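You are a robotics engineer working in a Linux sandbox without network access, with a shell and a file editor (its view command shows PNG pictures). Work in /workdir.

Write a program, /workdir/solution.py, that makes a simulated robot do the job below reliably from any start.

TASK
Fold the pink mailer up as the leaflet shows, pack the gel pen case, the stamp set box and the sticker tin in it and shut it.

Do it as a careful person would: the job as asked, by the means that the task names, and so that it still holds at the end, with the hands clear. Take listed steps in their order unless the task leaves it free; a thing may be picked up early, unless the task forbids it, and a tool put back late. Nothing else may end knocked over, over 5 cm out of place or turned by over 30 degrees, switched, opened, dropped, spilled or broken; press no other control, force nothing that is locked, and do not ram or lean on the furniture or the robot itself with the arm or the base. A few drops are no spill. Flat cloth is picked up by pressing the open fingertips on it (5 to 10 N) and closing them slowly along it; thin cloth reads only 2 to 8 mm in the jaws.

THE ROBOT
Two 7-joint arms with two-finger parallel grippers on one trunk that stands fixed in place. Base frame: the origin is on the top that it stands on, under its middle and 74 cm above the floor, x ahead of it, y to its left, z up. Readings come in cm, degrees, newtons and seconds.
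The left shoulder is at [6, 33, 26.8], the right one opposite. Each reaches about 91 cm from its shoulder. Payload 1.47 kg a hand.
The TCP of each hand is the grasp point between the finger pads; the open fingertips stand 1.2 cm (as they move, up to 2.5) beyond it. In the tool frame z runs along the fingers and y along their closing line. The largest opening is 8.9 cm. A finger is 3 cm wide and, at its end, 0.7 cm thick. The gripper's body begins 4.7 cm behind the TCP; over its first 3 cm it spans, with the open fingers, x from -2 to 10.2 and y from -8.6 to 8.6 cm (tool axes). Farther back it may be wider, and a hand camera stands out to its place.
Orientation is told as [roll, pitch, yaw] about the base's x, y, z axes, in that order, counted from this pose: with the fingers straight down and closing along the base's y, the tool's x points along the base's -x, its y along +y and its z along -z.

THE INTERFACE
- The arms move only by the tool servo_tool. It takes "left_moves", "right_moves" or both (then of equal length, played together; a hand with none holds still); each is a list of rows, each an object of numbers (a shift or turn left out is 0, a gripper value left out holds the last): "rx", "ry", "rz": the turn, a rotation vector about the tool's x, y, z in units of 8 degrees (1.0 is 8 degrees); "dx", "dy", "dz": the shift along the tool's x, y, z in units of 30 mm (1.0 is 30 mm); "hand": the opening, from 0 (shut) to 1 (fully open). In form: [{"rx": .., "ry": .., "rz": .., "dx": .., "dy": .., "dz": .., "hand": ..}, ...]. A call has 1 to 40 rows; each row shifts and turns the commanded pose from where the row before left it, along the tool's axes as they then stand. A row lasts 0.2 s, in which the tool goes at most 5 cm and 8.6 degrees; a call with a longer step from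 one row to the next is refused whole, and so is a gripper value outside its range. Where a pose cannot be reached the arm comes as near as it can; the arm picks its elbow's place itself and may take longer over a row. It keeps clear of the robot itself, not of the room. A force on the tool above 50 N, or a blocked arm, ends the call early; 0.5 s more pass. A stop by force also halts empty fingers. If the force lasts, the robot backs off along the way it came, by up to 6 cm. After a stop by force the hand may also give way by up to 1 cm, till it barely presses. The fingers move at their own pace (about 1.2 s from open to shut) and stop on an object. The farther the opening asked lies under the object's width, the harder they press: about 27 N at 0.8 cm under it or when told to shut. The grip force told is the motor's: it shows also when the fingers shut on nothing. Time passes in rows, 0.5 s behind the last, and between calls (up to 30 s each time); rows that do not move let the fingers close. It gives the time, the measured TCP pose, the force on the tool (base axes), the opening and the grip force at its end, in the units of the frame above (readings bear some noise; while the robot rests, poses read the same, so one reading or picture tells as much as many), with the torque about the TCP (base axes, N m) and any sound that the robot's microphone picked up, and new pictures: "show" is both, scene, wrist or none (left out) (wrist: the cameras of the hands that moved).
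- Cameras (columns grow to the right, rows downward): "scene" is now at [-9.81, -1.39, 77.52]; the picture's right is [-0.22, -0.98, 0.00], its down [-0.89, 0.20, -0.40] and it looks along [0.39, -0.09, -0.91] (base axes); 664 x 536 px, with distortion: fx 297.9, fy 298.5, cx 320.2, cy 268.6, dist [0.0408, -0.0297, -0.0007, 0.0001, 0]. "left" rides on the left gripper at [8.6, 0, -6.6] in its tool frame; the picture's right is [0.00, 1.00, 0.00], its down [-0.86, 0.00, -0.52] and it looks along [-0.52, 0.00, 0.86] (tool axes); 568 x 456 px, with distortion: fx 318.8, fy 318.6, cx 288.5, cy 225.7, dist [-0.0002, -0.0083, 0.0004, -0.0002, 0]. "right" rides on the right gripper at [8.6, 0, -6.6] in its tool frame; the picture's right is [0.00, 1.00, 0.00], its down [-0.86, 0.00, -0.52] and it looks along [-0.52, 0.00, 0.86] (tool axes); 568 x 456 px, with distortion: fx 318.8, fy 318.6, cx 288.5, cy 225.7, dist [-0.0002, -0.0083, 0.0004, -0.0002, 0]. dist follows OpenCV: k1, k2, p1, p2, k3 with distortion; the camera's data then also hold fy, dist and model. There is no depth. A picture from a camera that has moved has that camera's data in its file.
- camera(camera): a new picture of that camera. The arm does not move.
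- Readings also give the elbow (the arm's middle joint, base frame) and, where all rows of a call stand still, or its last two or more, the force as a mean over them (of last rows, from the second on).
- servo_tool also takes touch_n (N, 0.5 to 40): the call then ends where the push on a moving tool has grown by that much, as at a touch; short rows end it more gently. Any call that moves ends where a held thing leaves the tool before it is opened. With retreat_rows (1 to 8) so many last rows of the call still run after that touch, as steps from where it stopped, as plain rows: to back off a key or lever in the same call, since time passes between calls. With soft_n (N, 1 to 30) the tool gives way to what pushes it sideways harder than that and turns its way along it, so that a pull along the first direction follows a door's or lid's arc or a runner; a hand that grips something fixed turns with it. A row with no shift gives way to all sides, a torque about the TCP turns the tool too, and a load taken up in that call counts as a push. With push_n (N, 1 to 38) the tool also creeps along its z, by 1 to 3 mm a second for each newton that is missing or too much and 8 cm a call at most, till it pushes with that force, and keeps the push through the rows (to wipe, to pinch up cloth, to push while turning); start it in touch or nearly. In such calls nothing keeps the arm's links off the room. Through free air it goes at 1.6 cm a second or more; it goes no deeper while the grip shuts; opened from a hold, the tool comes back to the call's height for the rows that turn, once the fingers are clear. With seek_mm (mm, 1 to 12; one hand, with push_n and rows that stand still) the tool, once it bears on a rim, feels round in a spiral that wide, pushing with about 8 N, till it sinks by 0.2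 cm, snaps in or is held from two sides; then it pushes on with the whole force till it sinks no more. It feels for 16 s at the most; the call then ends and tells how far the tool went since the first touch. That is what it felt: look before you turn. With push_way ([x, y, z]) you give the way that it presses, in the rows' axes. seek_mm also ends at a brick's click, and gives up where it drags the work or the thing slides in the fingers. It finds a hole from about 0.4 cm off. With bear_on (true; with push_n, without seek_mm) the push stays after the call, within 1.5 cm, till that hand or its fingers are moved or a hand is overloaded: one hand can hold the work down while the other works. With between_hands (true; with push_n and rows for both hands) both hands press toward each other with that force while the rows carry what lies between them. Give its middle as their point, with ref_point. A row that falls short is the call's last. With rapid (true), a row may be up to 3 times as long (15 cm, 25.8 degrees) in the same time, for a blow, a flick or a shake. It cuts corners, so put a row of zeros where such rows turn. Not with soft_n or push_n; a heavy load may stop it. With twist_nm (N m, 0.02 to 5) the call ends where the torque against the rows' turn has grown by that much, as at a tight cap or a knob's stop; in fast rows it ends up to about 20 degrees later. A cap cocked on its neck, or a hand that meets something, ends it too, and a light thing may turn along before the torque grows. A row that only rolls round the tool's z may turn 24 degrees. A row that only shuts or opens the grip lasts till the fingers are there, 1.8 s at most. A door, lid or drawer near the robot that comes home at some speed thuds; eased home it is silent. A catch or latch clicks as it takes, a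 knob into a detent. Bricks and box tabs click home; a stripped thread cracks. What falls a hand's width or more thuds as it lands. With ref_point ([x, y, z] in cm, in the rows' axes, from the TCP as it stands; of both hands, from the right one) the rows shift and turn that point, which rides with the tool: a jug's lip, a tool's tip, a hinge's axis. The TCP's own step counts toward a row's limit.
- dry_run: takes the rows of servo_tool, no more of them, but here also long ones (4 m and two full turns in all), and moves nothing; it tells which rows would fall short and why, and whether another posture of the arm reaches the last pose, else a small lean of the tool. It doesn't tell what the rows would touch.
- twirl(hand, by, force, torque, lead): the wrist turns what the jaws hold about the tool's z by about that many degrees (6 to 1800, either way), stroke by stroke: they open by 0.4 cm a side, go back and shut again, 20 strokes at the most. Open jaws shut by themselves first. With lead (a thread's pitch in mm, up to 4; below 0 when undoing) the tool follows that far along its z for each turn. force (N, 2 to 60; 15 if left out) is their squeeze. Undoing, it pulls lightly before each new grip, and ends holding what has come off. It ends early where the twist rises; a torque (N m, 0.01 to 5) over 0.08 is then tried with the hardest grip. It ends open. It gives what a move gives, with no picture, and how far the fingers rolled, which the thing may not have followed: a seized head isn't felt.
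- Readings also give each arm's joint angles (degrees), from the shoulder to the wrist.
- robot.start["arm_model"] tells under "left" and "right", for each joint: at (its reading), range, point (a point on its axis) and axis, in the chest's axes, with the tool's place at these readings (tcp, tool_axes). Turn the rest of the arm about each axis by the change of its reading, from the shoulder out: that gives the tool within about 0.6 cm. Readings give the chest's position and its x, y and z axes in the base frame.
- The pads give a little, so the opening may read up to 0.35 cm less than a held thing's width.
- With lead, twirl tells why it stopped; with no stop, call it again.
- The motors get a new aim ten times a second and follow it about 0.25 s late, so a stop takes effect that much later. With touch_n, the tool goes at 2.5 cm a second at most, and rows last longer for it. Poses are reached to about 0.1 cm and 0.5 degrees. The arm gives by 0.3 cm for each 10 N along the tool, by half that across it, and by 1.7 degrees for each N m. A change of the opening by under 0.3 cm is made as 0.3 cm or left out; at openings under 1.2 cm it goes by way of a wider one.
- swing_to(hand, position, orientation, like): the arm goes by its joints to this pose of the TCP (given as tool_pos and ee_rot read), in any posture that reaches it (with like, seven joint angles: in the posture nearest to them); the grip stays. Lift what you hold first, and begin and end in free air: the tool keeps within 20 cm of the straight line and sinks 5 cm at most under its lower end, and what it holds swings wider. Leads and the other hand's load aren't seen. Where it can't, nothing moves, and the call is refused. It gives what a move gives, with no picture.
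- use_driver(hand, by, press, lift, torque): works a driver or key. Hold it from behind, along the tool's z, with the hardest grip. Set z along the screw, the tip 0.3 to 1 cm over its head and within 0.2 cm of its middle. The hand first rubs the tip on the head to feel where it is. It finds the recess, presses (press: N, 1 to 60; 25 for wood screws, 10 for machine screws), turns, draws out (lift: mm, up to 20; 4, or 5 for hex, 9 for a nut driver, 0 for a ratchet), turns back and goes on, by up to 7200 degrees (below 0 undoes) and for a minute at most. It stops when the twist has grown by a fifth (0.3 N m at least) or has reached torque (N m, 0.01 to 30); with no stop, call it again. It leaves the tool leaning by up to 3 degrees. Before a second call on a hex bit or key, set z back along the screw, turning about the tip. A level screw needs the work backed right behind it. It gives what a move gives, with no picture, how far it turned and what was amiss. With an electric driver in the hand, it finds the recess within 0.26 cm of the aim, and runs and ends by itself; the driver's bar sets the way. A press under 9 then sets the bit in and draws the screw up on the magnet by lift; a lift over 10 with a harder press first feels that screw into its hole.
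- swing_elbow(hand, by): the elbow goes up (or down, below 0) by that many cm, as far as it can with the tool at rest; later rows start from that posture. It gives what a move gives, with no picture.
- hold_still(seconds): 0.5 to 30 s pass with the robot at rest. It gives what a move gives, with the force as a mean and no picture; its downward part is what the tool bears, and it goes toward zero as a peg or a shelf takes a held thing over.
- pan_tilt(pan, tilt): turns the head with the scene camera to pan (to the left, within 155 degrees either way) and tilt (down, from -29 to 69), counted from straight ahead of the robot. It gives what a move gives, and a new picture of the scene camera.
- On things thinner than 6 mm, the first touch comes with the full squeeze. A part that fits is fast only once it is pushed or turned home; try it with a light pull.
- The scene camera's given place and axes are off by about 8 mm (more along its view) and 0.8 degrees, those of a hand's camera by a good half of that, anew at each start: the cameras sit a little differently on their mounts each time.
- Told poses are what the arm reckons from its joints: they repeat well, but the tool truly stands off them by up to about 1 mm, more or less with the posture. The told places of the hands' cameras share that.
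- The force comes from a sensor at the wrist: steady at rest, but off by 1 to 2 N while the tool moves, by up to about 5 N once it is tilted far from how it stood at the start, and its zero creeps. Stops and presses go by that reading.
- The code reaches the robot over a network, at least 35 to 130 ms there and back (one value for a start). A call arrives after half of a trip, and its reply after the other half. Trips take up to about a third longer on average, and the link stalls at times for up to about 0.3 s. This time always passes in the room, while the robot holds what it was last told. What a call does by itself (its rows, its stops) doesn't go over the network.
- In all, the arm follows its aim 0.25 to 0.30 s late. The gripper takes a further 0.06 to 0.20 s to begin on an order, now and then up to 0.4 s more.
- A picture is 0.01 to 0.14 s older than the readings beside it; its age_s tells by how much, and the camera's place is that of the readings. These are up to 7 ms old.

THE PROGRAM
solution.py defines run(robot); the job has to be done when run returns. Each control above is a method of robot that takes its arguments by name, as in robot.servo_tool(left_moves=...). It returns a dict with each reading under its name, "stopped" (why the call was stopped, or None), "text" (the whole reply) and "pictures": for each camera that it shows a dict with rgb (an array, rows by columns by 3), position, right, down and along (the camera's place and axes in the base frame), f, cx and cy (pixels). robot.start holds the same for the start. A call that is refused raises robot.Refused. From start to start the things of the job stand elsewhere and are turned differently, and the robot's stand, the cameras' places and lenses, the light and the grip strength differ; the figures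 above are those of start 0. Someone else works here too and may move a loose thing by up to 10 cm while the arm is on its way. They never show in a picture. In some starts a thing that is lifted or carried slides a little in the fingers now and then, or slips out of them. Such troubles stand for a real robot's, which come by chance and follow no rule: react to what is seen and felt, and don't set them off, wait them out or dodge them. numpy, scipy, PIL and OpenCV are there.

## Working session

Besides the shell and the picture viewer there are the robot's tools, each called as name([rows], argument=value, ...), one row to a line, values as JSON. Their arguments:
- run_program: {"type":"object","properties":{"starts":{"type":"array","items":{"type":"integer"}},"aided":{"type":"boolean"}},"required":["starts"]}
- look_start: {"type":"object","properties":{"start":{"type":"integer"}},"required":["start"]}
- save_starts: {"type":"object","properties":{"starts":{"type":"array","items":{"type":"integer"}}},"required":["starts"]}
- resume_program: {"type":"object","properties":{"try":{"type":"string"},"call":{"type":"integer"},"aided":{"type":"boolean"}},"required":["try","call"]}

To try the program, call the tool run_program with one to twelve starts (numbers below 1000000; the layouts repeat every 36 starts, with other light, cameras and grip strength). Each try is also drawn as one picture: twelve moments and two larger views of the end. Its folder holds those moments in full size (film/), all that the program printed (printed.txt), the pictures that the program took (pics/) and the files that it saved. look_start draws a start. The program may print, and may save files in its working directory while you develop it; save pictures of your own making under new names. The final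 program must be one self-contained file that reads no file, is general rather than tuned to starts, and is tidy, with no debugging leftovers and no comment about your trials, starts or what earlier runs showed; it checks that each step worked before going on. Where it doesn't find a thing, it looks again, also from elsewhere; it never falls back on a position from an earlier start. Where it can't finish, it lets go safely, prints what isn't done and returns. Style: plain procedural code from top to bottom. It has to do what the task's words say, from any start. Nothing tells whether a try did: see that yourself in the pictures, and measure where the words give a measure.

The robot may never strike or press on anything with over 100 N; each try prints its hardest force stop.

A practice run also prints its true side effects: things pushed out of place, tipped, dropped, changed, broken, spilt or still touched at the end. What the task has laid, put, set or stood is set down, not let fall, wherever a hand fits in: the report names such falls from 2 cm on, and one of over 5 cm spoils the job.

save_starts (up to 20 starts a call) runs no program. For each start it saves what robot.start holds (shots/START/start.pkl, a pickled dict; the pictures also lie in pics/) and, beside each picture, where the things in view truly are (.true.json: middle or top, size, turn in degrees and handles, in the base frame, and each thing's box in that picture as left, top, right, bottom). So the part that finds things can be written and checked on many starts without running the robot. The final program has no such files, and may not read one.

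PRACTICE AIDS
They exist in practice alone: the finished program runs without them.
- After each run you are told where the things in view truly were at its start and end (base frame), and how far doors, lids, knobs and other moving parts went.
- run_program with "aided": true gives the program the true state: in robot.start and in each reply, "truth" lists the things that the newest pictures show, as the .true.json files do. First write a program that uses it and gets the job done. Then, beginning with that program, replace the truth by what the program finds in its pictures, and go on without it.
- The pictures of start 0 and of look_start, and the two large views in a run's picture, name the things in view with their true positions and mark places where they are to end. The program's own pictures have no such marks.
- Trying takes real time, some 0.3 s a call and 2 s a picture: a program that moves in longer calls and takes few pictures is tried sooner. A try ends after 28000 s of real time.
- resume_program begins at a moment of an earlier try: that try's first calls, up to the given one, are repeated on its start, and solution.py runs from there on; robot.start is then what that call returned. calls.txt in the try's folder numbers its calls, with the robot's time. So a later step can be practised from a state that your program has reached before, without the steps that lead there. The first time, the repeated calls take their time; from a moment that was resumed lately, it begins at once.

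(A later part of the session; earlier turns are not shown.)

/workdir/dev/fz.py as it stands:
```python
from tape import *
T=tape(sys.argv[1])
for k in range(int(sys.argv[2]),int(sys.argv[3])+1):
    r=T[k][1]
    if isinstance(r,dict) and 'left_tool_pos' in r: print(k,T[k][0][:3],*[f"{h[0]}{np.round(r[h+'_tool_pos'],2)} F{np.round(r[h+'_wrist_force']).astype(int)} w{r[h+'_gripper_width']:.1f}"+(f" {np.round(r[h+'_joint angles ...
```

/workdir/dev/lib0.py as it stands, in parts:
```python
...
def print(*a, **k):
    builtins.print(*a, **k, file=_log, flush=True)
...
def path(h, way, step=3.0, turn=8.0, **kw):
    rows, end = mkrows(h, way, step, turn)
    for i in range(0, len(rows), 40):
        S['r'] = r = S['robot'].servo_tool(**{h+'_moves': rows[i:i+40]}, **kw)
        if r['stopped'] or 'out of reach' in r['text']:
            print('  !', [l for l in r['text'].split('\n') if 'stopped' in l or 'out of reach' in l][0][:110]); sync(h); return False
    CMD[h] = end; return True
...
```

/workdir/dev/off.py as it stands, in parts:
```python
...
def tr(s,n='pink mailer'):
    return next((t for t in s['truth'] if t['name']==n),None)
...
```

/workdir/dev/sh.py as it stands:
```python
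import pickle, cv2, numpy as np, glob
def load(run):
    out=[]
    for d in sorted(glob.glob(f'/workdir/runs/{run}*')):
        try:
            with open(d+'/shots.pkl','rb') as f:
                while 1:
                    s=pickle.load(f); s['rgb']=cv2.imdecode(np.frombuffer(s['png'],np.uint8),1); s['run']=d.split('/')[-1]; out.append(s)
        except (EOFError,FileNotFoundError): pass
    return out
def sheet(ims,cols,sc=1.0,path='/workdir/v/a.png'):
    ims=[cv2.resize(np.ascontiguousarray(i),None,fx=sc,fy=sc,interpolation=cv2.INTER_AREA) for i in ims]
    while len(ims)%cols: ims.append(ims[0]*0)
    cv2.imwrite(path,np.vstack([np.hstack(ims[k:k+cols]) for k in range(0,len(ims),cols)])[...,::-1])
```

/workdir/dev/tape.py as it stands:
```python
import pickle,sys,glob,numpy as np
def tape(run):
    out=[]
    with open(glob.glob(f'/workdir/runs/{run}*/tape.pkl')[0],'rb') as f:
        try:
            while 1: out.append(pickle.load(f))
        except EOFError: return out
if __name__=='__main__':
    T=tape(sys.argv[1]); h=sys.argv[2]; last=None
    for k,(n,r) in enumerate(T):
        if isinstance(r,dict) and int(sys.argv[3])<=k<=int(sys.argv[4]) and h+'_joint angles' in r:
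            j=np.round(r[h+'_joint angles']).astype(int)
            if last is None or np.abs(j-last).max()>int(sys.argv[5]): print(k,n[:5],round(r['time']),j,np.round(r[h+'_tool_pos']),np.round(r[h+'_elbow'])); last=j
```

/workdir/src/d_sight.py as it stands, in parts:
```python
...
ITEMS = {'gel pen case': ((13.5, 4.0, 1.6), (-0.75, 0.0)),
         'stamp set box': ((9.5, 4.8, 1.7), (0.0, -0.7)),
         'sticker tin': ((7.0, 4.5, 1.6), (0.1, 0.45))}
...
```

run_program(starts=[4,9,10,13,15,0], aided=true)

```text
start 4: the program ran to its end; ended at 248 s after 125 calls; force stops 0; side effects: none; picture: runs/075_start4/film.png
truly, at the start (base frame, cm): pink mailer middle [26.1, -29.5, 0.2], turned 94.0 degrees; gel pen case middle [18.4, 18.7, 1.4], turned 37.0 degrees; pink mailer inside top [25.7, -29.6, 0.3], turned 94.0 degrees; stamp set box middle [23.5, 11.9, 1.5], turned 37.0 degrees; sticker tin middle [28.5, 5.0, 1.4], turned 37.0 degrees; pink mailer left front ear middle [35.9, -40.6, 0.2], turned to -0.0 degrees (shut 90.0, open 0.0); pink mailer left inner wall middle [27.6, -49.7, 0.2], turned to 0.0 degrees (shut 90.0, open 0.0); pink mailer left outer wall middle [27.1, -42.5, 0.2], turned to -0.0 degrees (shut 90.0, open 0.0); pink mailer front wall middle [35.1, -28.8, 0.2], turned to 0.0 degrees (shut 90.0, open 0.0); pink mailer right front ear middle [34.1, -17.1, 0.2], turned to -0.0 degrees (shut 90.0, open 0.0); pink mailer back wall middle [17.0, -30.2, 0.2], turned to -0.0 degrees (shut 90.0, open 0.0); pink mailer right outer wall middle [25.1, -16.6, 0.2], turned to -0.0 degrees (shut 90.0, open 0.0); order board middle [23.5, 11.9, 0.3], turned 37.0 degrees
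truly, at the end (base frame, cm): pink mailer middle [38.3, -27.1, 0.2], turned 89.0 degrees; gel pen case middle [18.4, 18.7, 1.4], turned 37.0 degrees; pink mailer inside top [37.9, -27.0, 0.3], turned 89.0 degrees; stamp set box middle [23.5, 11.9, 1.5], turned 37.0 degrees; sticker tin middle [28.5, 5.0, 1.4], turned 37.0 degrees; pink mailer left inner wall middle [38.1, -38.0, 7.4], turned to 49.6 degrees (shut 90.0, open 0.0); pink mailer right lid wing middle [28.0, -15.9, 11.3], turned to 1.3 degrees (shut 90.0, open 0.0); pink mailer left lid wing middle [27.5, -37.8, 11.2], turned to -0.6 degrees (shut 90.0, open 0.0); pink mailer lid middle [27.7, -26.8, 11.3], turned to -20.5 degrees (shut 90.0, open 0.0); pink mailer tuck flap middle [22.9, -26.7, 18.3], turned to -0.0 degrees (shut 90.0, open 0.0); pink mailer left wall top middle [38.0, -41.0, 5.6], turned to 52.9 degrees (shut 90.0, open 0.0); pink mailer left front ear middle [43.7, -36.4, 4.3], turned to 89.1 degrees (shut 90.0, open 0.0); pink mailer right front ear middle [44.1, -17.9, 4.3], turned to 89.9 degrees (shut 90.0, open 0.0); pink mailer right back ear middle [34.4, -17.7, 3.9], turned to 89.8 degrees (shut 90.0, open 0.0); pink mailer left back ear middle [34.1, -36.2, 3.9], turned to 89.2 degrees (shut 90.0, open 0.0); pink mailer left outer wall middle [38.0, -38.8, 2.7], turned to 48.9 degrees (shut 90.0, open 0.0)
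truly, parts that move: pink mailer left front ear turns from 90 (shut) to 0 (open) degrees: -0 at the start, -0 to 161.7 on the way, 89.1 at the end; pink mailer left inner wall turns from 90 (shut) to 0 (open) degrees: 0 at the start, 0 to 86.7 on the way, 49.6 at the end; pink mailer left outer wall turns from 90 (shut) to 0 (open) degrees: -0 at the start, -2 to 89.1 on the way, 48.9 at the end; pink mailer front wall turns from 90 (shut) to 0 (open) degrees: 0 at the start, -44.2 to 92.1 on the way, 53.1 at the end; pink mailer right front ear turns from 90 (shut) to 0 (open) degrees: -0 at the start, -0 to 162.3 on the way, 89.9 at the end; pink mailer back wall turns from 90 (shut) to 0 (open) degrees: -0 at the start, -0 to 137.5 on the way, 75.9 at the end; pink mailer right outer wall turns from 90 (shut) to 0 (open) degrees: -0 at the start, -1.6 to 2 on the way, -0 at the end; pink mailer left wall top turns from 90 (shut) to 0 (open) degrees: 0 at the start, 0 to 83.6 on the way, 52.9 at the end
Not done: folding the mailer, packing it, shutting it; the tabs of the right side have not clicked home.

start 9: the program ran to its end; ended at 339 s after 195 calls; force stops 0; side effects: none; picture: runs/075_start9/film.png
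truly, at the start (base frame, cm): pink mailer middle [39.6, -24.0, 0.2], turned 97.0 degrees; gel pen case middle [17.6, 19.8, 1.4], turned -2.0 degrees; pink mailer inside top [39.2, -24.0, 0.3], turned 97.0 degrees; stamp set box middle [17.4, 11.3, 1.5], turned -2.0 degrees; sticker tin middle [17.1, 2.8, 1.4], turned -2.0 degrees; pink mailer right inner wall middle [37.2, -3.8, 0.2], turned to 0.0 degrees (shut 90.0, open 0.0); pink mailer right wall top middle [37.6, -7.4, 0.2], turned to 0.0 degrees (shut 90.0, open 0.0); pink mailer left outer wall middle [41.1, -36.8, 0.2], turned to -0.0 degrees (shut 90.0, open 0.0); pink mailer right front ear middle [47.1, -11.2, 0.2], turned to -0.0 degrees (shut 90.0, open 0.0); pink mailer left wall top middle [41.5, -40.5, 0.2], turned to 0.0 degrees (shut 90.0, open 0.0); pink mailer left back ear middle [32.0, -36.7, 0.2], turned to 0.0 degrees (shut 90.0, open 0.0); pink mailer right outer wall middle [38.0, -11.1, 0.2], turned to -0.0 degrees (shut 90.0, open 0.0); pink mailer left front ear middle [49.9, -34.6, 0.2], turned to -0.0 degrees (shut 90.0, open 0.0); pink mailer left inner wall middle [42.0, -44.1, 0.2], turned to 0.0 degrees (shut 90.0, open 0.0); pink mailer back wall middle [30.5, -25.0, 0.2], turned to -0.0 degrees (shut 90.0, open 0.0); pink mailer front wall middle [48.6, -22.9, 0.2], turned to -0.0 degrees (shut 90.0, open 0.0)
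truly, at the end (base frame, cm): pink mailer middle [43.1, -21.6, 0.2], turned 90.0 degrees; gel pen case middle [18.0, 18.2, 1.4], turned -3.0 degrees; pink mailer inside top [42.7, -21.6, 0.3], turned 90.0 degrees; stamp set box middle [17.3, 13.7, 1.5], turned -3.0 degrees; sticker tin middle [17.1, 2.9, 1.4], turned -2.0 degrees; order board middle [17.4, 11.4, 0.3], turned -2.0 degrees; pink mailer right lid wing middle [35.4, -10.7, 12.2], turned to 1.3 degrees (shut 90.0, open 0.0); caddy middle [26.5, 43.0, 1.8], turned 90.0 degrees; pink mailer tuck flap middle [32.6, -21.7, 20.2], turned to -0.0 degrees (shut 90.0, open 0.0); pink mailer right wall top middle [43.0, -12.4, 6.9], turned to 87.0 degrees (shut 90.0, open 0.0); pink mailer right outer wall middle [43.0, -12.0, 3.5], turned to 89.6 degrees (shut 90.0, open 0.0); pink mailer right inner wall middle [43.0, -12.7, 3.6], turned to 92.4 degrees (shut 90.0, open 0.0); pink mailer lid middle [35.4, -21.7, 12.1], turned to -18.2 degrees (shut 90.0, open 0.0)
truly, parts that move: pink mailer right inner wall turns from 90 (shut) to 0 (open) degrees: 0 at the start, 0 to 109.3 on the way, 92.4 at the end; pink mailer right wall top turns from 90 (shut) to 0 (open) degrees: 0 at the start, 0 to 87 on the way, 87 at the end; pink mailer left outer wall turns from 90 (shut) to 0 (open) degrees: -0 at the start, -1.8 to 90.3 on the way, 89.6 at the end; pink mailer right front ear turns from 90 (shut) to 0 (open) degrees: -0 at the start, -0 to 164.6 on the way, 89.5 at the end; pink mailer left wall top turns from 90 (shut) to 0 (open) degrees: 0 at the start, 0 to 89.9 on the way, 88.7 at the end; pink mailer left back ear turns from 90 (shut) to 0 (open) degrees: 0 at the start, -0.5 to 160.4 on the way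, 89.5 at the end; pink mailer right outer wall turns from 90 (shut) to 0 (open) degrees: -0 at the start, -0.4 to 90.4 on the way, 89.6 at the end; pink mailer left front ear turns from 90 (shut) to 0 (open) degrees: -0 at the start, -0 to 162.2 on the way, 89.5 at the end
Not done: packing it, shutting it; the gel pen case could not be packed.

start 10: the program ran to its end; ended at 502 s after 263 calls; force stops 0; side effects: none; picture: runs/075_start10/film.png
truly, at the start (base frame, cm): pink mailer middle [25.0, -17.5, 0.2], turned 56.0 degrees; gel pen case middle [27.3, 19.1, 1.4], turned 177.0 degrees; pink mailer inside top [24.7, -17.2, 0.3], turned 56.0 degrees; stamp set box middle [27.7, 27.6, 1.5], turned 177.0 degrees; sticker tin middle [28.2, 36.1, 1.4], turned 177.0 degrees; order board middle [27.7, 27.6, 0.3], turned 177.0 degrees; pink mailer right front ear middle [39.0, -12.6, 0.2], turned to -0.0 degrees (shut 90.0, open 0.0); pink mailer right wall top middle [34.3, -3.6, 0.2], turned to 0.0 degrees (shut 90.0, open 0.0); pink mailer right outer wall middle [32.2, -6.7, 0.2], turned to -0.0 degrees (shut 90.0, open 0.0); pink mailer right inner wall middle [36.3, -0.6, 0.2], turned to 0.0 degrees (shut 90.0, open 0.0); pink mailer right back ear middle [24.1, -2.7, 0.2], turned to 0.0 degrees (shut 90.0, open 0.0); pink mailer front wall middle [32.5, -22.5, 0.2], turned to 0.0 degrees (shut 90.0, open 0.0); pink mailer back wall middle [17.4, -12.4, 0.2], turned to -0.0 degrees (shut 90.0, open 0.0); pink mailer right lid wing middle [16.1, 1.7, 0.2], turned to 0.0 degrees (shut 90.0, open 0.0); pink mailer left front ear middle [25.9, -32.3, 0.2], turned to -0.0 degrees (shut 90.0, open 0.0); burnisher middle [36.5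, 59.0, 1.2], turned 94.0 degrees
truly, at the end (base frame, cm): pink mailer middle [35.4, -26.4, 0.2], turned 80.0 degrees; gel pen case middle [36.3, -26.4, 1.1], turned -100.0 degrees; pink mailer inside top [35.0, -26.3, 0.3], turned 80.0 degrees; stamp set box middle [35.8, -26.3, 2.8], turned -100.0 degrees; sticker tin middle [35.2, -26.4, 4.4], turned 80.0 degrees; pink mailer right wall top middle [37.0, -17.2, 6.9], turned to 86.8 degrees (shut 90.0, open 0.0); pink mailer right lid wing middle [36.6, -18.2, 4.3], turned to 95.5 degrees (shut 90.0, open 0.0); pink mailer right inner wall middle [36.9, -17.6, 3.6], turned to 92.6 degrees (shut 90.0, open 0.0); pink mailer right outer wall middle [37.0, -16.9, 3.5], turned to 89.6 degrees (shut 90.0, open 0.0); pink mailer lid middle [35.2, -26.3, 6.7], turned to 91.2 degrees (shut 90.0, open 0.0); pink mailer left wall top middle [33.8, -35.5, 6.9], turned to 79.7 degrees (shut 90.0, open 0.0); pink mailer tuck flap middle [40.8, -27.3, 3.6], turned to 88.3 degrees (shut 90.0, open 0.0); pink mailer back wall middle [29.7, -25.4, 3.5], turned to 89.9 degrees (shut 90.0, open 0.0); pink mailer front wall middle [41.1, -27.3, 3.5], turned to 89.6 degrees (shut 90.0, open 0.0); pink mailer left outer wall middle [33.8, -35.8, 3.5], turned to 89.7 degrees (shut 90.0, open 0.0); pink mailer left inner wall middle [33.9, -35.1, 3.7], turned to 99.5 degrees (shut 90.0, open 0.0)
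truly, parts that move: pink mailer right front ear turns from 90 (shut) to 0 (open) degrees: -0 at the start, -0 to 164.7 on the way, 89.5 at the end; pink mailer right wall top turns from 90 (shut) to 0 (open) degrees: 0 at the start, 0 to 88.1 on the way, 86.8 at the end; pink mailer right outer wall turns from 90 (shut) to 0 (open) degrees: -0 at the start, -0.7 to 90.4 on the way, 89.6 at the end; pink mailer right inner wall turns from 90 (shut) to 0 (open) degrees: 0 at the start, 0 to 108.8 on the way, 92.6 at the end; pink mailer right back ear turns from 90 (shut) to 0 (open) degrees: 0 at the start, 0 to 158.8 on the way, 89.5 at the end; pink mailer front wall turns from 90 (shut) to 0 (open) degrees: 0 at the start, -42.6 to 90.8 on the way, 89.6 at the end; pink mailer back wall turns from 90 (shut) to 0 (open) degrees: -0 at the start, -0 to 136.9 on the way, 89.9 at the end; pink mailer right lid wing turns from 90 (shut) to 0 (open) degrees: 0 at the start, 0 to 165.7 on the way, 95.5 at the end
Done: the mailer is folded, packed and shut.

start 13: the program ran to its end; ended at 62 s after 23 calls; force stops 0; side effects: none; picture: runs/075_start13/film.png
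truly, at the start (base frame, cm): pink mailer middle [19.8, -22.3, 0.2], turned 88.0 degrees; gel pen case middle [10.7, 14.0, 1.4], turned 97.0 degrees; pink mailer inside top [19.4, -22.3, 0.3], turned 88.0 degrees; stamp set box middle [19.1, 15.1, 1.5], turned 97.0 degrees; sticker tin middle [27.5, 16.2, 1.4], turned 97.0 degrees; pink mailer front wall middle [28.9, -22.7, 0.2], turned to 0.0 degrees (shut 90.0, open 0.0); pink mailer left front ear middle [28.3, -34.5, 0.2], turned to -0.0 degrees (shut 90.0, open 0.0); pink mailer right front ear middle [29.3, -10.9, 0.2], turned to -0.0 degrees (shut 90.0, open 0.0); pink mailer right inner wall middle [20.6, -2.1, 0.2], turned to 0.0 degrees (shut 90.0, open 0.0); pink mailer left outer wall middle [19.3, -35.3, 0.2], turned to -0.0 degrees (shut 90.0, open 0.0); pink mailer right wall top middle [20.5, -5.7, 0.2], turned to 0.0 degrees (shut 90.0, open 0.0); order board middle [19.1, 15.1, 0.3], turned 97.0 degrees; pink mailer left wall top middle [19.1, -38.9, 0.2], turned to 0.0 degrees (shut 90.0, open 0.0); pink mailer right outer wall middle [20.3, -9.4, 0.2], turned to -0.0 degrees (shut 90.0, open 0.0); pink mailer left inner wall middle [19.0, -42.6, 0.2], turned to 0.0 degrees (shut 90.0, open 0.0); pink mailer back wall middle [10.7, -21.9, 0.2], turned to -0.0 degrees (shut 90.0, open 0.0)
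truly, at the end (base frame, cm): pink mailer middle [19.8, -22.3, 0.2], turned 88.0 degrees; gel pen case middle [10.7, 14.0, 1.4], turned 97.0 degrees; pink mailer inside top [19.4, -22.3, 0.3], turned 88.0 degrees; stamp set box middle [19.1, 15.1, 1.5], turned 97.0 degrees; sticker tin middle [27.5, 16.2, 1.4], turned 97.0 degrees
truly, parts that move: pink mailer front wall turns from 90 (shut) to 0 (open) degrees: 0 at the start, 0 to 0 on the way, 0 at the end; pink mailer left front ear turns from 90 (shut) to 0 (open) degrees: -0 at the start, -0 to -0 on the way, -0 at the end; pink mailer right front ear turns from 90 (shut) to 0 (open) degrees: -0 at the start, -0 to -0 on the way, -0 at the end; pink mailer right inner wall turns from 90 (shut) to 0 (open) degrees: 0 at the start, 0 to 0 on the way, 0 at the end; pink mailer left outer wall turns from 90 (shut) to 0 (open) degrees: -0 at the start, -0 to -0 on the way, -0 at the end; pink mailer right wall top turns from 90 (shut) to 0 (open) degrees: 0 at the start, 0 to 0 on the way, 0 at the end; pink mailer left wall top turns from 90 (shut) to 0 (open) degrees: 0 at the start, 0 to 0 on the way, 0 at the end; pink mailer right outer wall turns from 90 (shut) to 0 (open) degrees: -0 at the start, -0 to -0 on the way, -0 at the end
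Not done: folding the mailer, packing it, shutting it; the blank or one of the things to pack is not to be seen.

start 15: the program ran to its end; ended at 534 s after 256 calls; force stops 0; side effects: none; picture: runs/075_start15/film.png
truly, at the start (base frame, cm): pink mailer middle [23.7, -18.7, 0.2], turned 76.0 degrees; gel pen case middle [29.1, 40.9, 1.4], turned 3.0 degrees; pink mailer inside top [23.3, -18.6, 0.3], turned 76.0 degrees; stamp set box middle [29.5, 32.4, 1.5], turned 3.0 degrees; sticker tin middle [30.0, 23.9, 1.4], turned 3.0 degrees; pink mailer right front ear middle [35.2, -9.4, 0.2], turned to -0.0 degrees (shut 90.0, open 0.0); pink mailer front wall middle [32.5, -20.9, 0.2], turned to 0.0 degrees (shut 90.0, open 0.0); pink mailer right wall top middle [27.7, -2.5, 0.2], turned to 0.0 degrees (shut 90.0, open 0.0); pink mailer right outer wall middle [26.8, -6.1, 0.2], turned to -0.0 degrees (shut 90.0, open 0.0); pink mailer right inner wall middle [28.5, 1.0, 0.2], turned to 0.0 degrees (shut 90.0, open 0.0); order board middle [29.5, 32.4, 0.3], turned 3.0 degrees; pink mailer right back ear middle [17.8, -5.1, 0.2], turned to 0.0 degrees (shut 90.0, open 0.0); pink mailer left front ear middle [29.5, -32.3, 0.2], turned to -0.0 degrees (shut 90.0, open 0.0); pink mailer back wall middle [14.8, -16.5, 0.2], turned to -0.0 degrees (shut 90.0, open 0.0); pink mailer left outer wall middle [20.6, -31.3, 0.2], turned to -0.0 degrees (shut 90.0, open 0.0)
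truly, at the end (base frame, cm): pink mailer middle [37.8, -25.8, 0.2], turned 88.0 degrees; gel pen case middle [38.9, -25.9, 1.1], turned 88.0 degrees; pink mailer inside top [37.4, -25.8, 0.3], turned 88.0 degrees; stamp set box middle [38.3, -26.1, 2.8], turned 87.0 degrees; sticker tin middle [37.9, -26.2, 4.4], turned 88.0 degrees; pink mailer right wall top middle [38.2, -16.5, 6.9], turned to 89.2 degrees (shut 90.0, open 0.0); pink mailer right lid wing middle [37.9, -17.6, 4.2], turned to 95.7 degrees (shut 90.0, open 0.0); pink mailer lid middle [37.7, -25.8, 6.7], turned to 91.5 degrees (shut 90.0, open 0.0); pink mailer right outer wall middle [38.2, -16.2, 3.5], turned to 89.6 degrees (shut 90.0, open 0.0); pink mailer right inner wall middle [38.2, -16.9, 3.6], turned to 90.1 degrees (shut 90.0, open 0.0); pink mailer left wall top middle [37.5, -35.0, 6.9], turned to 81.4 degrees (shut 90.0, open 0.0); pink mailer tuck flap middle [43.2, -26.0, 3.6], turned to 88.1 degrees (shut 90.0, open 0.0); pink mailer back wall middle [32.1, -25.5, 3.5], turned to 89.9 degrees (shut 90.0, open 0.0); pink mailer front wall middle [43.6, -26.0, 3.5], turned to 89.8 degrees (shut 90.0, open 0.0); pink mailer left outer wall middle [37.4, -35.4, 3.5], turned to 89.6 degrees (shut 90.0, open 0.0); pink mailer left inner wall middle [37.5, -34.7, 3.7], turned to 97.9 degrees (shut 90.0, open 0.0)
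truly, parts that move: pink mailer right front ear turns from 90 (shut) to 0 (open) degrees: -0 at the start, -0 to 165.3 on the way, 89.5 at the end; pink mailer front wall turns from 90 (shut) to 0 (open) degrees: 0 at the start, -44 to 91 on the way, 89.8 at the end; pink mailer right wall top turns from 90 (shut) to 0 (open) degrees: 0 at the start, 0 to 90.6 on the way, 89.2 at the end; pink mailer right outer wall turns from 90 (shut) to 0 (open) degrees: -0 at the start, -0.6 to 90.4 on the way, 89.6 at the end; pink mailer right inner wall turns from 90 (shut) to 0 (open) degrees: 0 at the start, 0 to 109 on the way, 90.1 at the end; pink mailer right back ear turns from 90 (shut) to 0 (open) degrees: 0 at the start, 0 to 160.7 on the way, 89.5 at the end; pink mailer left front ear turns from 90 (shut) to 0 (open) degrees: -0 at the start, -0 to 162.1 on the way, 89.5 at the end; pink mailer back wall turns from 90 (shut) to 0 (open) degrees: -0 at the start, -0 to 137.5 on the way, 89.9 at the end
Done: the mailer is folded, packed and shut.

start 0: the program ran to its end; ended at 499 s after 253 calls; force stops 0; side effects: none; picture: runs/075_start0/film.png
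truly, at the start (base frame, cm): pink mailer middle [28.9, -28.5, 0.2], turned 125.0 degrees; gel pen case middle [19.2, 17.6, 1.4], turned 33.0 degrees; pink mailer inside top [28.6, -28.7, 0.3], turned 125.0 degrees; stamp set box middle [23.9, 10.5, 1.5], turned 33.0 degrees; sticker tin middle [28.6, 3.4, 1.4], turned 33.0 degrees; pink mailer left front ear middle [43.0, -33.0, 0.2], turned to -0.0 degrees (shut 90.0, open 0.0); pink mailer left inner wall middle [40.5, -45.1, 0.2], turned to 0.0 degrees (shut 90.0, open 0.0); pink mailer left wall top middle [38.4, -42.1, 0.2], turned to 0.0 degrees (shut 90.0, open 0.0); pink mailer left outer wall middle [36.3, -39.1, 0.2], turned to -0.0 degrees (shut 90.0, open 0.0); pink mailer front wall middle [36.4, -23.3, 0.2], turned to 0.0 degrees (shut 90.0, open 0.0); pink mailer left back ear middle [28.3, -43.3, 0.2], turned to 0.0 degrees (shut 90.0, open 0.0); order board middle [23.9, 10.5, 0.3], turned 33.0 degrees; pink mailer right front ear middle [29.5, -13.7, 0.2], turned to -0.0 degrees (shut 90.0, open 0.0); pink mailer back wall middle [21.4, -33.7, 0.2], turned to -0.0 degrees (shut 90.0, open 0.0); pink mailer left lid wing middle [20.4, -47.8, 0.2], turned to 0.0 degrees (shut 90.0, open 0.0); burnisher middle [41.5, 39.0, 1.2], turned 94.0 degrees
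truly, at the end (base frame, cm): pink mailer middle [44.3, -29.2, 0.2], turned 89.0 degrees; pink mailer inside top [43.9, -29.2, 0.3], turned 89.0 degrees; stamp set box middle [44.9, -29.3, 2.8], turned 89.0 degrees; sticker tin middle [44.3, -29.2, 4.4], turned 89.0 degrees; pink mailer right wall top middle [44.5, -20.0, 6.9], turned to 86.1 degrees (shut 90.0, open 0.0); pink mailer right lid wing middle [44.3, -21.0, 4.2], turned to 94.5 degrees (shut 90.0, open 0.0); pink mailer right inner wall middle [44.5, -20.4, 3.6], turned to 93.3 degrees (shut 90.0, open 0.0); pink mailer right outer wall middle [44.5, -19.6, 3.5], turned to 89.6 degrees (shut 90.0, open 0.0); pink mailer lid middle [44.2, -29.2, 6.7], turned to 91.5 degrees (shut 90.0, open 0.0); pink mailer left wall top middle [44.1, -38.5, 6.9], turned to 87.4 degrees (shut 90.0, open 0.0); pink mailer tuck flap middle [49.8, -29.4, 3.5], turned to 88.1 degrees (shut 90.0, open 0.0); pink mailer front wall middle [50.1, -29.4, 3.5], turned to 90.0 degrees (shut 90.0, open 0.0); pink mailer back wall middle [38.6, -29.1, 3.5], turned to 90.4 degrees (shut 90.0, open 0.0); pink mailer left outer wall middle [44.1, -38.8, 3.5], turned to 89.6 degrees (shut 90.0, open 0.0); pink mailer left lid wing middle [43.9, -37.4, 4.2], turned to 97.5 degrees (shut 90.0, open 0.0); pink mailer left front ear middle [47.3, -38.6, 3.4], turned to 89.5 degrees (shut 90.0, open 0.0)
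truly, parts that move: pink mailer left front ear turns from 90 (shut) to 0 (open) degrees: -0 at the start, -0 to 160.9 on the way, 89.5 at the end; pink mailer left inner wall turns from 90 (shut) to 0 (open) degrees: 0 at the start, 0 to 107.8 on the way, 92 at the end; pink mailer left wall top turns from 90 (shut) to 0 (open) degrees: 0 at the start, 0 to 90.7 on the way, 87.4 at the end; pink mailer left outer wall turns from 90 (shut) to 0 (open) degrees: -0 at the start, -2.1 to 90.3 on the way, 89.6 at the end; pink mailer front wall turns from 90 (shut) to 0 (open) degrees: 0 at the start, -45.2 to 90.9 on the way, 90 at the end; pink mailer left back ear turns from 90 (shut) to 0 (open) degrees: 0 at the start, -0.7 to 158.5 on the way, 89.5 at the end; pink mailer right front ear turns from 90 (shut) to 0 (open) degrees: -0 at the start, -0 to 163.8 on the way, 89.5 at the end; pink mailer back wall turns from 90 (shut) to 0 (open) degrees: -0 at the start, -0 to 137.7 on the way, 90.4 at the end
Done: the mailer is folded, packed and shut.
```

```bash
cd /workdir/dev; python3 sm.py 075
```

```text
# 075_start0 [496s c251] Done: the mailer is folded, packed and shut.
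      pressed 13 -0.03 1.0 (-0.1 -0.0 z0.2 y-1 t0)
   [496s c251] stopped: stopped in row 3 (left hand): the held thing left the tool
# 075_start10 [499s c261] Done: the mailer is folded, packed and shut.
   [42s c17] look r ok 0.94 moved(0.1 0.7 -1) | true (-0.1 -0.6 z0.2 y-0 t0)
   [47s c22] look r ok 0.93 moved(0.0 -0.0 -0) | true (-0.1 -0.6 z0.2 y0 t0)
      pressed 10 -0.12 0.9 (0.4 0.2 z0.2 y1 t0)
   [307s c162] look r ok 0.83 moved(-0.2 -0.6 -1) | true (0.4 0.7 z0.2 y0 t0) rt=80
   [328s c178] look r ok 0.82 moved(0.0 0.1 -0) | true (0.4 0.6 z0.2 y0 t0) rt=80
   [399s c218] look r ok 0.94 moved(-0.3 -0.1 -0) lid=-20 | true (0.5 0.4 z0.2 y0 t0) rt=80 ri=99
   [438s c240] look r ok 0.95 moved(-0.7 -0.4 -1) lid=-18 | true (0.5 0.3 z0.2 y1 t0) lid=-20
   [452s c246] look r ok 0.98 moved(0.1 -0.1 0) lid=-18 | true (0.6 0.3 z0.2 y0 t0) lid=-20
   [499s c261] stopped: stopped in row 3 (left hand): the held thing left the tool
# 075_start13 [57s c21] Not done: folding the mailer, packing it, shutting it; the blank or one of the things to pack is not to be seen.
   [57s c21] TROUBLE the blank or one of the things to pack is not to be seen
# 075_start15 [531s c254] Done: the mailer is folded, packed and shut.
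      pressed 13 0.06 1.04 (-0.3 -0.1 z0.2 y-0 t0)
   [531s c254] stopped: stopped in row 3 (left hand): the held thing left the tool
# 075_start4 [243s c122] Not done: folding the mailer, packing it, shutting it; the tabs of the right side have not clicked home.
      pressed 11 -0.53 0.53 (-0.0 -0.1 z0.2 y0 t0) front=92 back=92
   [232s c114] side right width 2.01 clicks 0   clicks 0
   [243s c122] TROUBLE the tabs of the right side have not clicked home
# 075_start9 [336s c193] Not done: packing it, shutting it; the gel pen case could not be packed.
   [40s c17] look l ok 0.98 moved(-0.5 0.5 -0) | true (0.7 -0.4 z0.2 y0 t0)
      pressed 10 -0.2 0.61 (-0.2 -0.1 z0.2 y-0 t0)
   [291s c151]   pick failed [-0. -0.  0.]
   [301s c159]   pick failed [-2. -7. 24.]
   [310s c167]   pick failed [-1. -7. 23.]
   [318s c175]   pick failed [-3. -7. 26.]
   [326s c183]   pick failed [-0. -5. 10.]
   [334s c191]   pick failed [ 0. -4. 15.]
   [336s c193] TROUBLE the gel pen case could not be packed
```

```bash
cd /workdir/dev; sed -n '/== pack_item/,$p' ../runs/075_start9/log.txt | cut -c1-150 | head -14; python3 fz.py 075_start9 144 160 | cut -c1-150; python3 fz.py 075_start4 70 92 | cut -c1-150; grep survey ../runs/075_start13/log.txt; python3 - <<'E'
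from off import *
S=load('075_start13'); sheet([s['rgb'] for s in S],4,0.55)
for s in load('075_start9'):
    if s['call']>143 and s['call']<160: print(s['call'],[(t['centre'],t['yaw']) for n in ITEMS for t in [tr(s,n)] if t])
E
```

```text
[276s c146] == pack_item gel pen case
[276s c146]   with right
[284s c147]   cross low 0 3.1
[289s c149]   item fit 0.69 off 1.1 true at (0.1 0.0 z1.4 y0 t0)
[291s c151]   item fit 0.58 off 3.3 true at (-0.1 -0.0 z1.4 y-1 t0)
[291s c151]   pick failed [-0. -0.  0.]
[294s c153]   with right
[294s c153]   cross low 0 23.2
[295s c155]   item fit 0.7 off 0.0 true at (-0.1 -0.0 z1.4 y-1 t0)
[297s c157]   item fit 0.67 off 0.1 true at (-0.2 0.1 z1.4 y-1 t0)
[301s c159]   pick failed [-2. -7. 24.]
[304s c161]   with right
[304s c161]   cross low 0 22.3
[305s c163]   item fit 0.7 off 0.1 true at (-0.1 0.1 z1.4 y-1 t0)
145 ser l[49.05 -3.52 24.07] F[-1  0  1] w0.0 r[ 43.75 -30.89   4.69] F[-1  0  0] w2.4
146 ser l[49.04 -3.52 24.07] F[-1  0  1] w0.0 r[ 43.7  -30.92  12.71] F[-1  0  0] w2.4
147 ser l[37.85 65.94 34.17] F[0 0 0] w0.0 r[ 43.7  -30.88  12.67] F[0 0 0] w2.4
148 ser l[37.97 65.91 34.2 ] F[0 0 0] w0.0 r[17.34 19.15 15.9 ] F[0 0 0] w6.2
150 ser l[37.97 65.91 34.2 ] F[0 0 0] w0.0 r[17.52 19.74  6.91] F[0 0 0] w6.2
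152 ser l[37.97 65.91 34.2 ] F[0 0 0] w0.0 r[17.57 19.74  6.91] F[0 0 0] w6.2
153 ser l[37.97 65.91 34.2 ] F[0 0 0] w0.0 r[17.59 19.76 16.88] F[0 0 0] w6.2
154 ser l[37.96 65.92 34.2 ] F[0 0 0] w0.0 r[18.21 16.75 15.9 ] F[0 0 0] w6.2
156 ser l[37.97 65.91 34.2 ] F[0 0 0] w0.0 r[18.25 16.82  6.89] F[ 0 -1  0] w6.2
158 ser l[37.97 65.91 34.2 ] F[0 0 0] w0.0 r[18.38 16.75  4.96] F[ 0 -1  0] w6.2
159 ser l[37.97 65.91 34.21] F[0 0 0] w0.0 r[18.42 16.96  4.14] F[-2 -7 24] w6.5
160 ser l[37.97 65.91 34.21] F[0 0 0] w0.0 r[18.42 16.94  4.13] F[-2 -7 24] w6.5
70 ser l[ 41.2  -19.9    4.62] F[0 0 0] w0.0 r[ 43.94 -31.26   5.41] F[ 0 -1  6] w0.3
71 hol l[ 41.23 -19.85   4.63] F[0 0 0] w0.0 r[ 43.96 -31.21   5.41] F[1 0 3] w0.3
72 ser l[ 34.91 -19.64   3.54] F[1 2 0] w0.0 r[ 43.87 -31.24   5.41] F[-1 -1  5] w0.3
73 hol l[ 34.91 -19.67   3.54] F[1 2 1] w0.0 r[ 43.87 -31.25   5.41] F[-1 -1  5] w0.3
74 ser l[38.72 -7.51 12.49] F[0 0 1] w0.0 r[ 43.93 -31.21   5.42] F[ 1 -1  5] w0.3
75 ser l[38.75 -7.49 14.43] F[1 0 0] w0.0 r[ 43.93 -31.2    5.42] F[1 0 5] w0.3
76 ser l[44.74 -9.09 24.11] F[0 0 0] w0.0 r[ 43.93 -31.19   5.42] F[1 0 5] w0.3
78 ser l[44.72 -9.12 24.13] F[0 0 0] w0.0 r[ 44.86 -31.26   5.31] F[-2  0  7] w0.3
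79 ser l[ 38.65 -18.13   4.42] F[0 0 0] w4.0 r[ 44.88 -31.26   5.31] F[-1  0  7] w0.3
80 ser l[ 38.64 -17.97   4.47] F[0 0 0] w0.9 r[ 44.88 -31.26   5.31] F[-1  0  7] w0.3
81 ser l[ 38.62 -17.93   4.44] F[0 2 0] w0.3 r[ 44.89 -31.27   5.3 ] F[ 0 -1  4] w0.3
82 ser l[ 38.63 -17.98   4.44] F[0 0 0] w0.3 r[ 44.89 -31.25   5.3 ] F[0 0 0] w3.0
83 ser l[ 38.62 -17.97   4.43] F[0 0 0] w0.3 r[ 44.83 -31.18  13.23] F[0 0 0] w3.0
84 ser l[ 38.62 -17.96   4.29] F[0 0 0] w0.3 r[ 44.86 -31.17  13.19] F[0 0 0] w3.0
85 ser l[ 38.65 -18.     4.24] F[0 0 2] w0.3 r[ 44.85 -31.17  13.19] F[0 0 0] w3.0
86 ser l[ 38.64 -18.03   4.27] F[0 2 6] w0.3 r[ 44.86 -31.17  13.2 ] F[0 0 0] w3.0
87 ser l[ 38.64 -18.08   4.27] F[-1  2 11] w0.3 r[ 44.85 -31.17  13.2 ] F[0 0 0] w3.0
88 ser l[ 38.66 -18.22   4.21] F[-2  3 15] w0.3 r[ 44.85 -31.18  13.2 ] F[0 0 0] w3.0
89 ser l[ 38.65 -18.37   4.19] F[-2  2 17] w0.4 r[ 44.85 -31.17  13.2 ] F[0 0 0] w3.0
90 ser l[ 38.67 -18.47   4.07] F[-3  1 20] w0.4 r[ 44.85 -31.17  13.21] F[0 0 0] w3.0
91 ser l[ 38.69 -18.55   3.84] F[-2  0 19] w0.4 r[ 44.85 -31.17  13.21] F[0 0 0] w3.0
92 ser l[ 38.75 -18.23   2.93] F[ 0  0 11] w0.3 r[ 44.86 -31.18  13.2 ] F[0 0 0] w3.0
[12s c5] survey [0.54, 0.33, 0.46]
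[21s c9] survey [0.54, 0.33, 0.49]
[31s c13] survey [0.61, 0.63, 0.49]
[44s c17] survey [0.61, 0.63, 0.49]
[57s c21] survey [0.61, 0.63, 0.61]
144 [([17.6, 19.8, 1.4], -2.0), ([17.4, 11.3, 1.5], -2.0), ([17.1, 2.8, 1.4], -2.0)]
149 [([17.6, 19.8, 1.4], -2.0), ([17.4, 11.3, 1.5], -2.0), ([17.1, 2.8, 1.4], -2.0)]
151 [([18.1, 16.8, 1.4], -4.0), ([17.4, 11.3, 1.5], -2.0), ([17.1, 2.8, 1.4], -2.0)]
155 [([18.1, 16.8, 1.4], -4.0), ([17.4, 11.3, 1.5], -2.0), ([17.1, 2.8, 1.4], -2.0)]
157 [([18.1, 16.8, 1.4], -4.0), ([17.4, 11.3, 1.5], -2.0), ([17.1, 2.8, 1.4], -2.0)]
```

View /workdir/v/a.png

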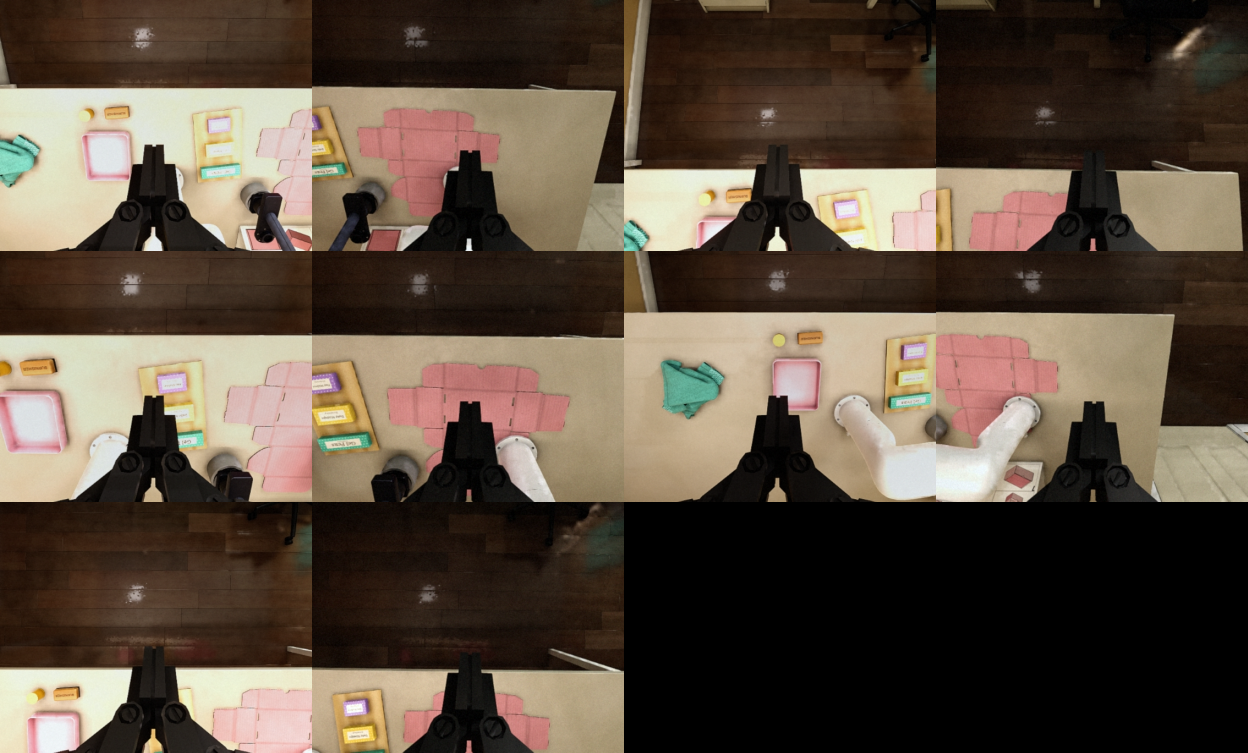

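```bash
cd /workdir/dev; cat > r10.py <<'E'
from tape import *
import re,os
for d in sorted(glob.glob('/workdir/runs/0[67]*_start*')):
    L=open(d+'/log.txt').read() if os.path.exists(d+'/log.txt') else ''
    m=re.search(r'c(\d+)\] == take_ears (\w+)[\s\S]*?c(\d+)\]   pressed (.*)\n(.*)',L)
    if not m or '  L(' in L: continue
    a,h,b=int(m[1]),m[2],int(m[3]); T=tape(d.split('/')[-1]); R=[T[k][1] for k in range(a+6,b+2)]; z0=R[0][h+'_tool_pos']
    bk=re.findall(r'back=(\d+)',L[:m.start()])[-2:]
    print(d[14:],bk,f"g{R[0][h+'_gripper_force']:.0f}",' '.join(f"{z0[2]-r[h+'_tool_pos'][2]:.2f}/{r[h+'_wrist_force'][2]:.0f}" for r in R[1:]),'|',m[5].split('true')[1][:60], re.findall(r'width (\S+)',L))
E
python3 r10.py
```

```text
069_start1 ['79', '78'] g25 0.03/2 0.02/6 0.04/11 0.27/12 0.57/11 0.85/10 0.88/4 |  (-0.3 0.0 z0.2 y0 t0) ['0.96', '0.96']
069_start2 ['79', '78'] g25 0.13/0 0.16/3 0.17/8 0.17/14 0.57/12 0.88/11 1.05/11 1.04/2 |  (-0.2 0.1 z0.2 y0 t0) ['0.95', '0.95']
069_start4 ['80', '79'] g25 0.24/-0 0.35/-0 0.38/2 0.37/6 0.38/11 0.43/16 0.57/17 1.10/13 1.16/0 |  (-0.5 -0.0 z0.2 y0 t0) ['0.96', '0.92']
069_start8 ['80', '79'] g25 0.12/-0 0.13/3 0.13/8 0.13/13 0.20/16 0.75/12 0.83/12 0.88/12 0.88/3 |  (-0.1 -0.0 z0.2 y-0 t0) ['0.96', '0.96']
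072_start10 ['79', '78'] g26 0.10/0 0.15/4 0.15/7 0.17/13 0.34/14 0.73/12 0.91/11 1.10/11 1.12/2 |  (0.4 0.1 z0.2 y1 t0) ['0.96', '0.96']
072_start12 ['79', '79'] g25 0.03/4 0.04/6 0.08/11 0.10/16 0.17/19 0.38/19 1.16/11 1.19/2 |  (-0.3 0.0 z0.2 y1 t0) ['0.99', '0.95']
072_start13 ['82', '82'] g24 0.14/0 0.40/0 0.58/0 0.70/0 0.74/3 0.87/4 0.98/5 1.15/6 1.37/7 1.60/8 1.73/8 1.68/2 |  (-0.9 0.1 z-0.5 y2 t11) back=83 front=80 []
072_start15 ['80', '78'] g25 0.10/0 0.10/5 0.12/11 0.17/16 0.58/14 0.77/13 0.86/13 0.89/3 |  (-0.2 0.0 z0.2 y-0 t0) []
072_start4 ['84', '82'] g25 0.29/-1 0.41/-1 0.68/-1 0.78/-0 0.80/3 0.81/5 0.83/9 0.85/12 0.90/14 1.44/12 1.44/13 1.45/14 1.47/15 1.50/16 1.54/17 1.55/2 |  (-0.5 -0.1 z0.1 y-0 t7) ['0.96', '1.95']
072_start9 ['79', '79'] g25 0.05/3 0.05/6 0.06/11 0.07/15 0.14/19 0.24/21 0.50/20 1.44/10 1.43/2 |  (-0.2 -0.2 z0.2 y-0 t0) front=92 ['1.8', '0.93']
075_start0 ['81', '79'] g24 0.17/0 0.17/4 0.18/7 0.17/11 0.19/15 0.26/18 0.74/15 1.02/13 1.06/2 |  (-0.1 -0.0 z0.2 y-1 t0) ['0.96', '0.96']
075_start10 ['79', '78'] g25 0.19/0 0.19/4 0.20/7 0.22/11 0.29/14 0.58/13 1.14/10 1.15/2 |  (0.4 0.2 z0.2 y1 t0) ['0.96', '0.96']
075_start15 ['81', '79'] g25 0.12/0 0.20/4 0.21/8 0.20/13 0.24/16 0.73/13 0.89/14 0.96/13 0.95/4 |  (-0.3 -0.1 z0.2 y-0 t0) ['0.97', '0.92']
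075_start4 ['80', '79'] g26 0.14/-0 0.19/2 0.16/6 0.16/11 0.22/15 0.24/17 0.36/20 0.59/19 1.50/11 1.50/2 |  (-0.0 -0.1 z0.2 y0 t0) front=92 back=92 ['2.01']
075_start9 ['80', '79'] g25 0.18/0 0.35/1 0.35/4 0.36/7 0.37/12 0.42/16 0.60/16 1.37/10 1.36/2 |  (-0.2 -0.1 z0.2 y-0 t0) ['0.96', '0.93']
```

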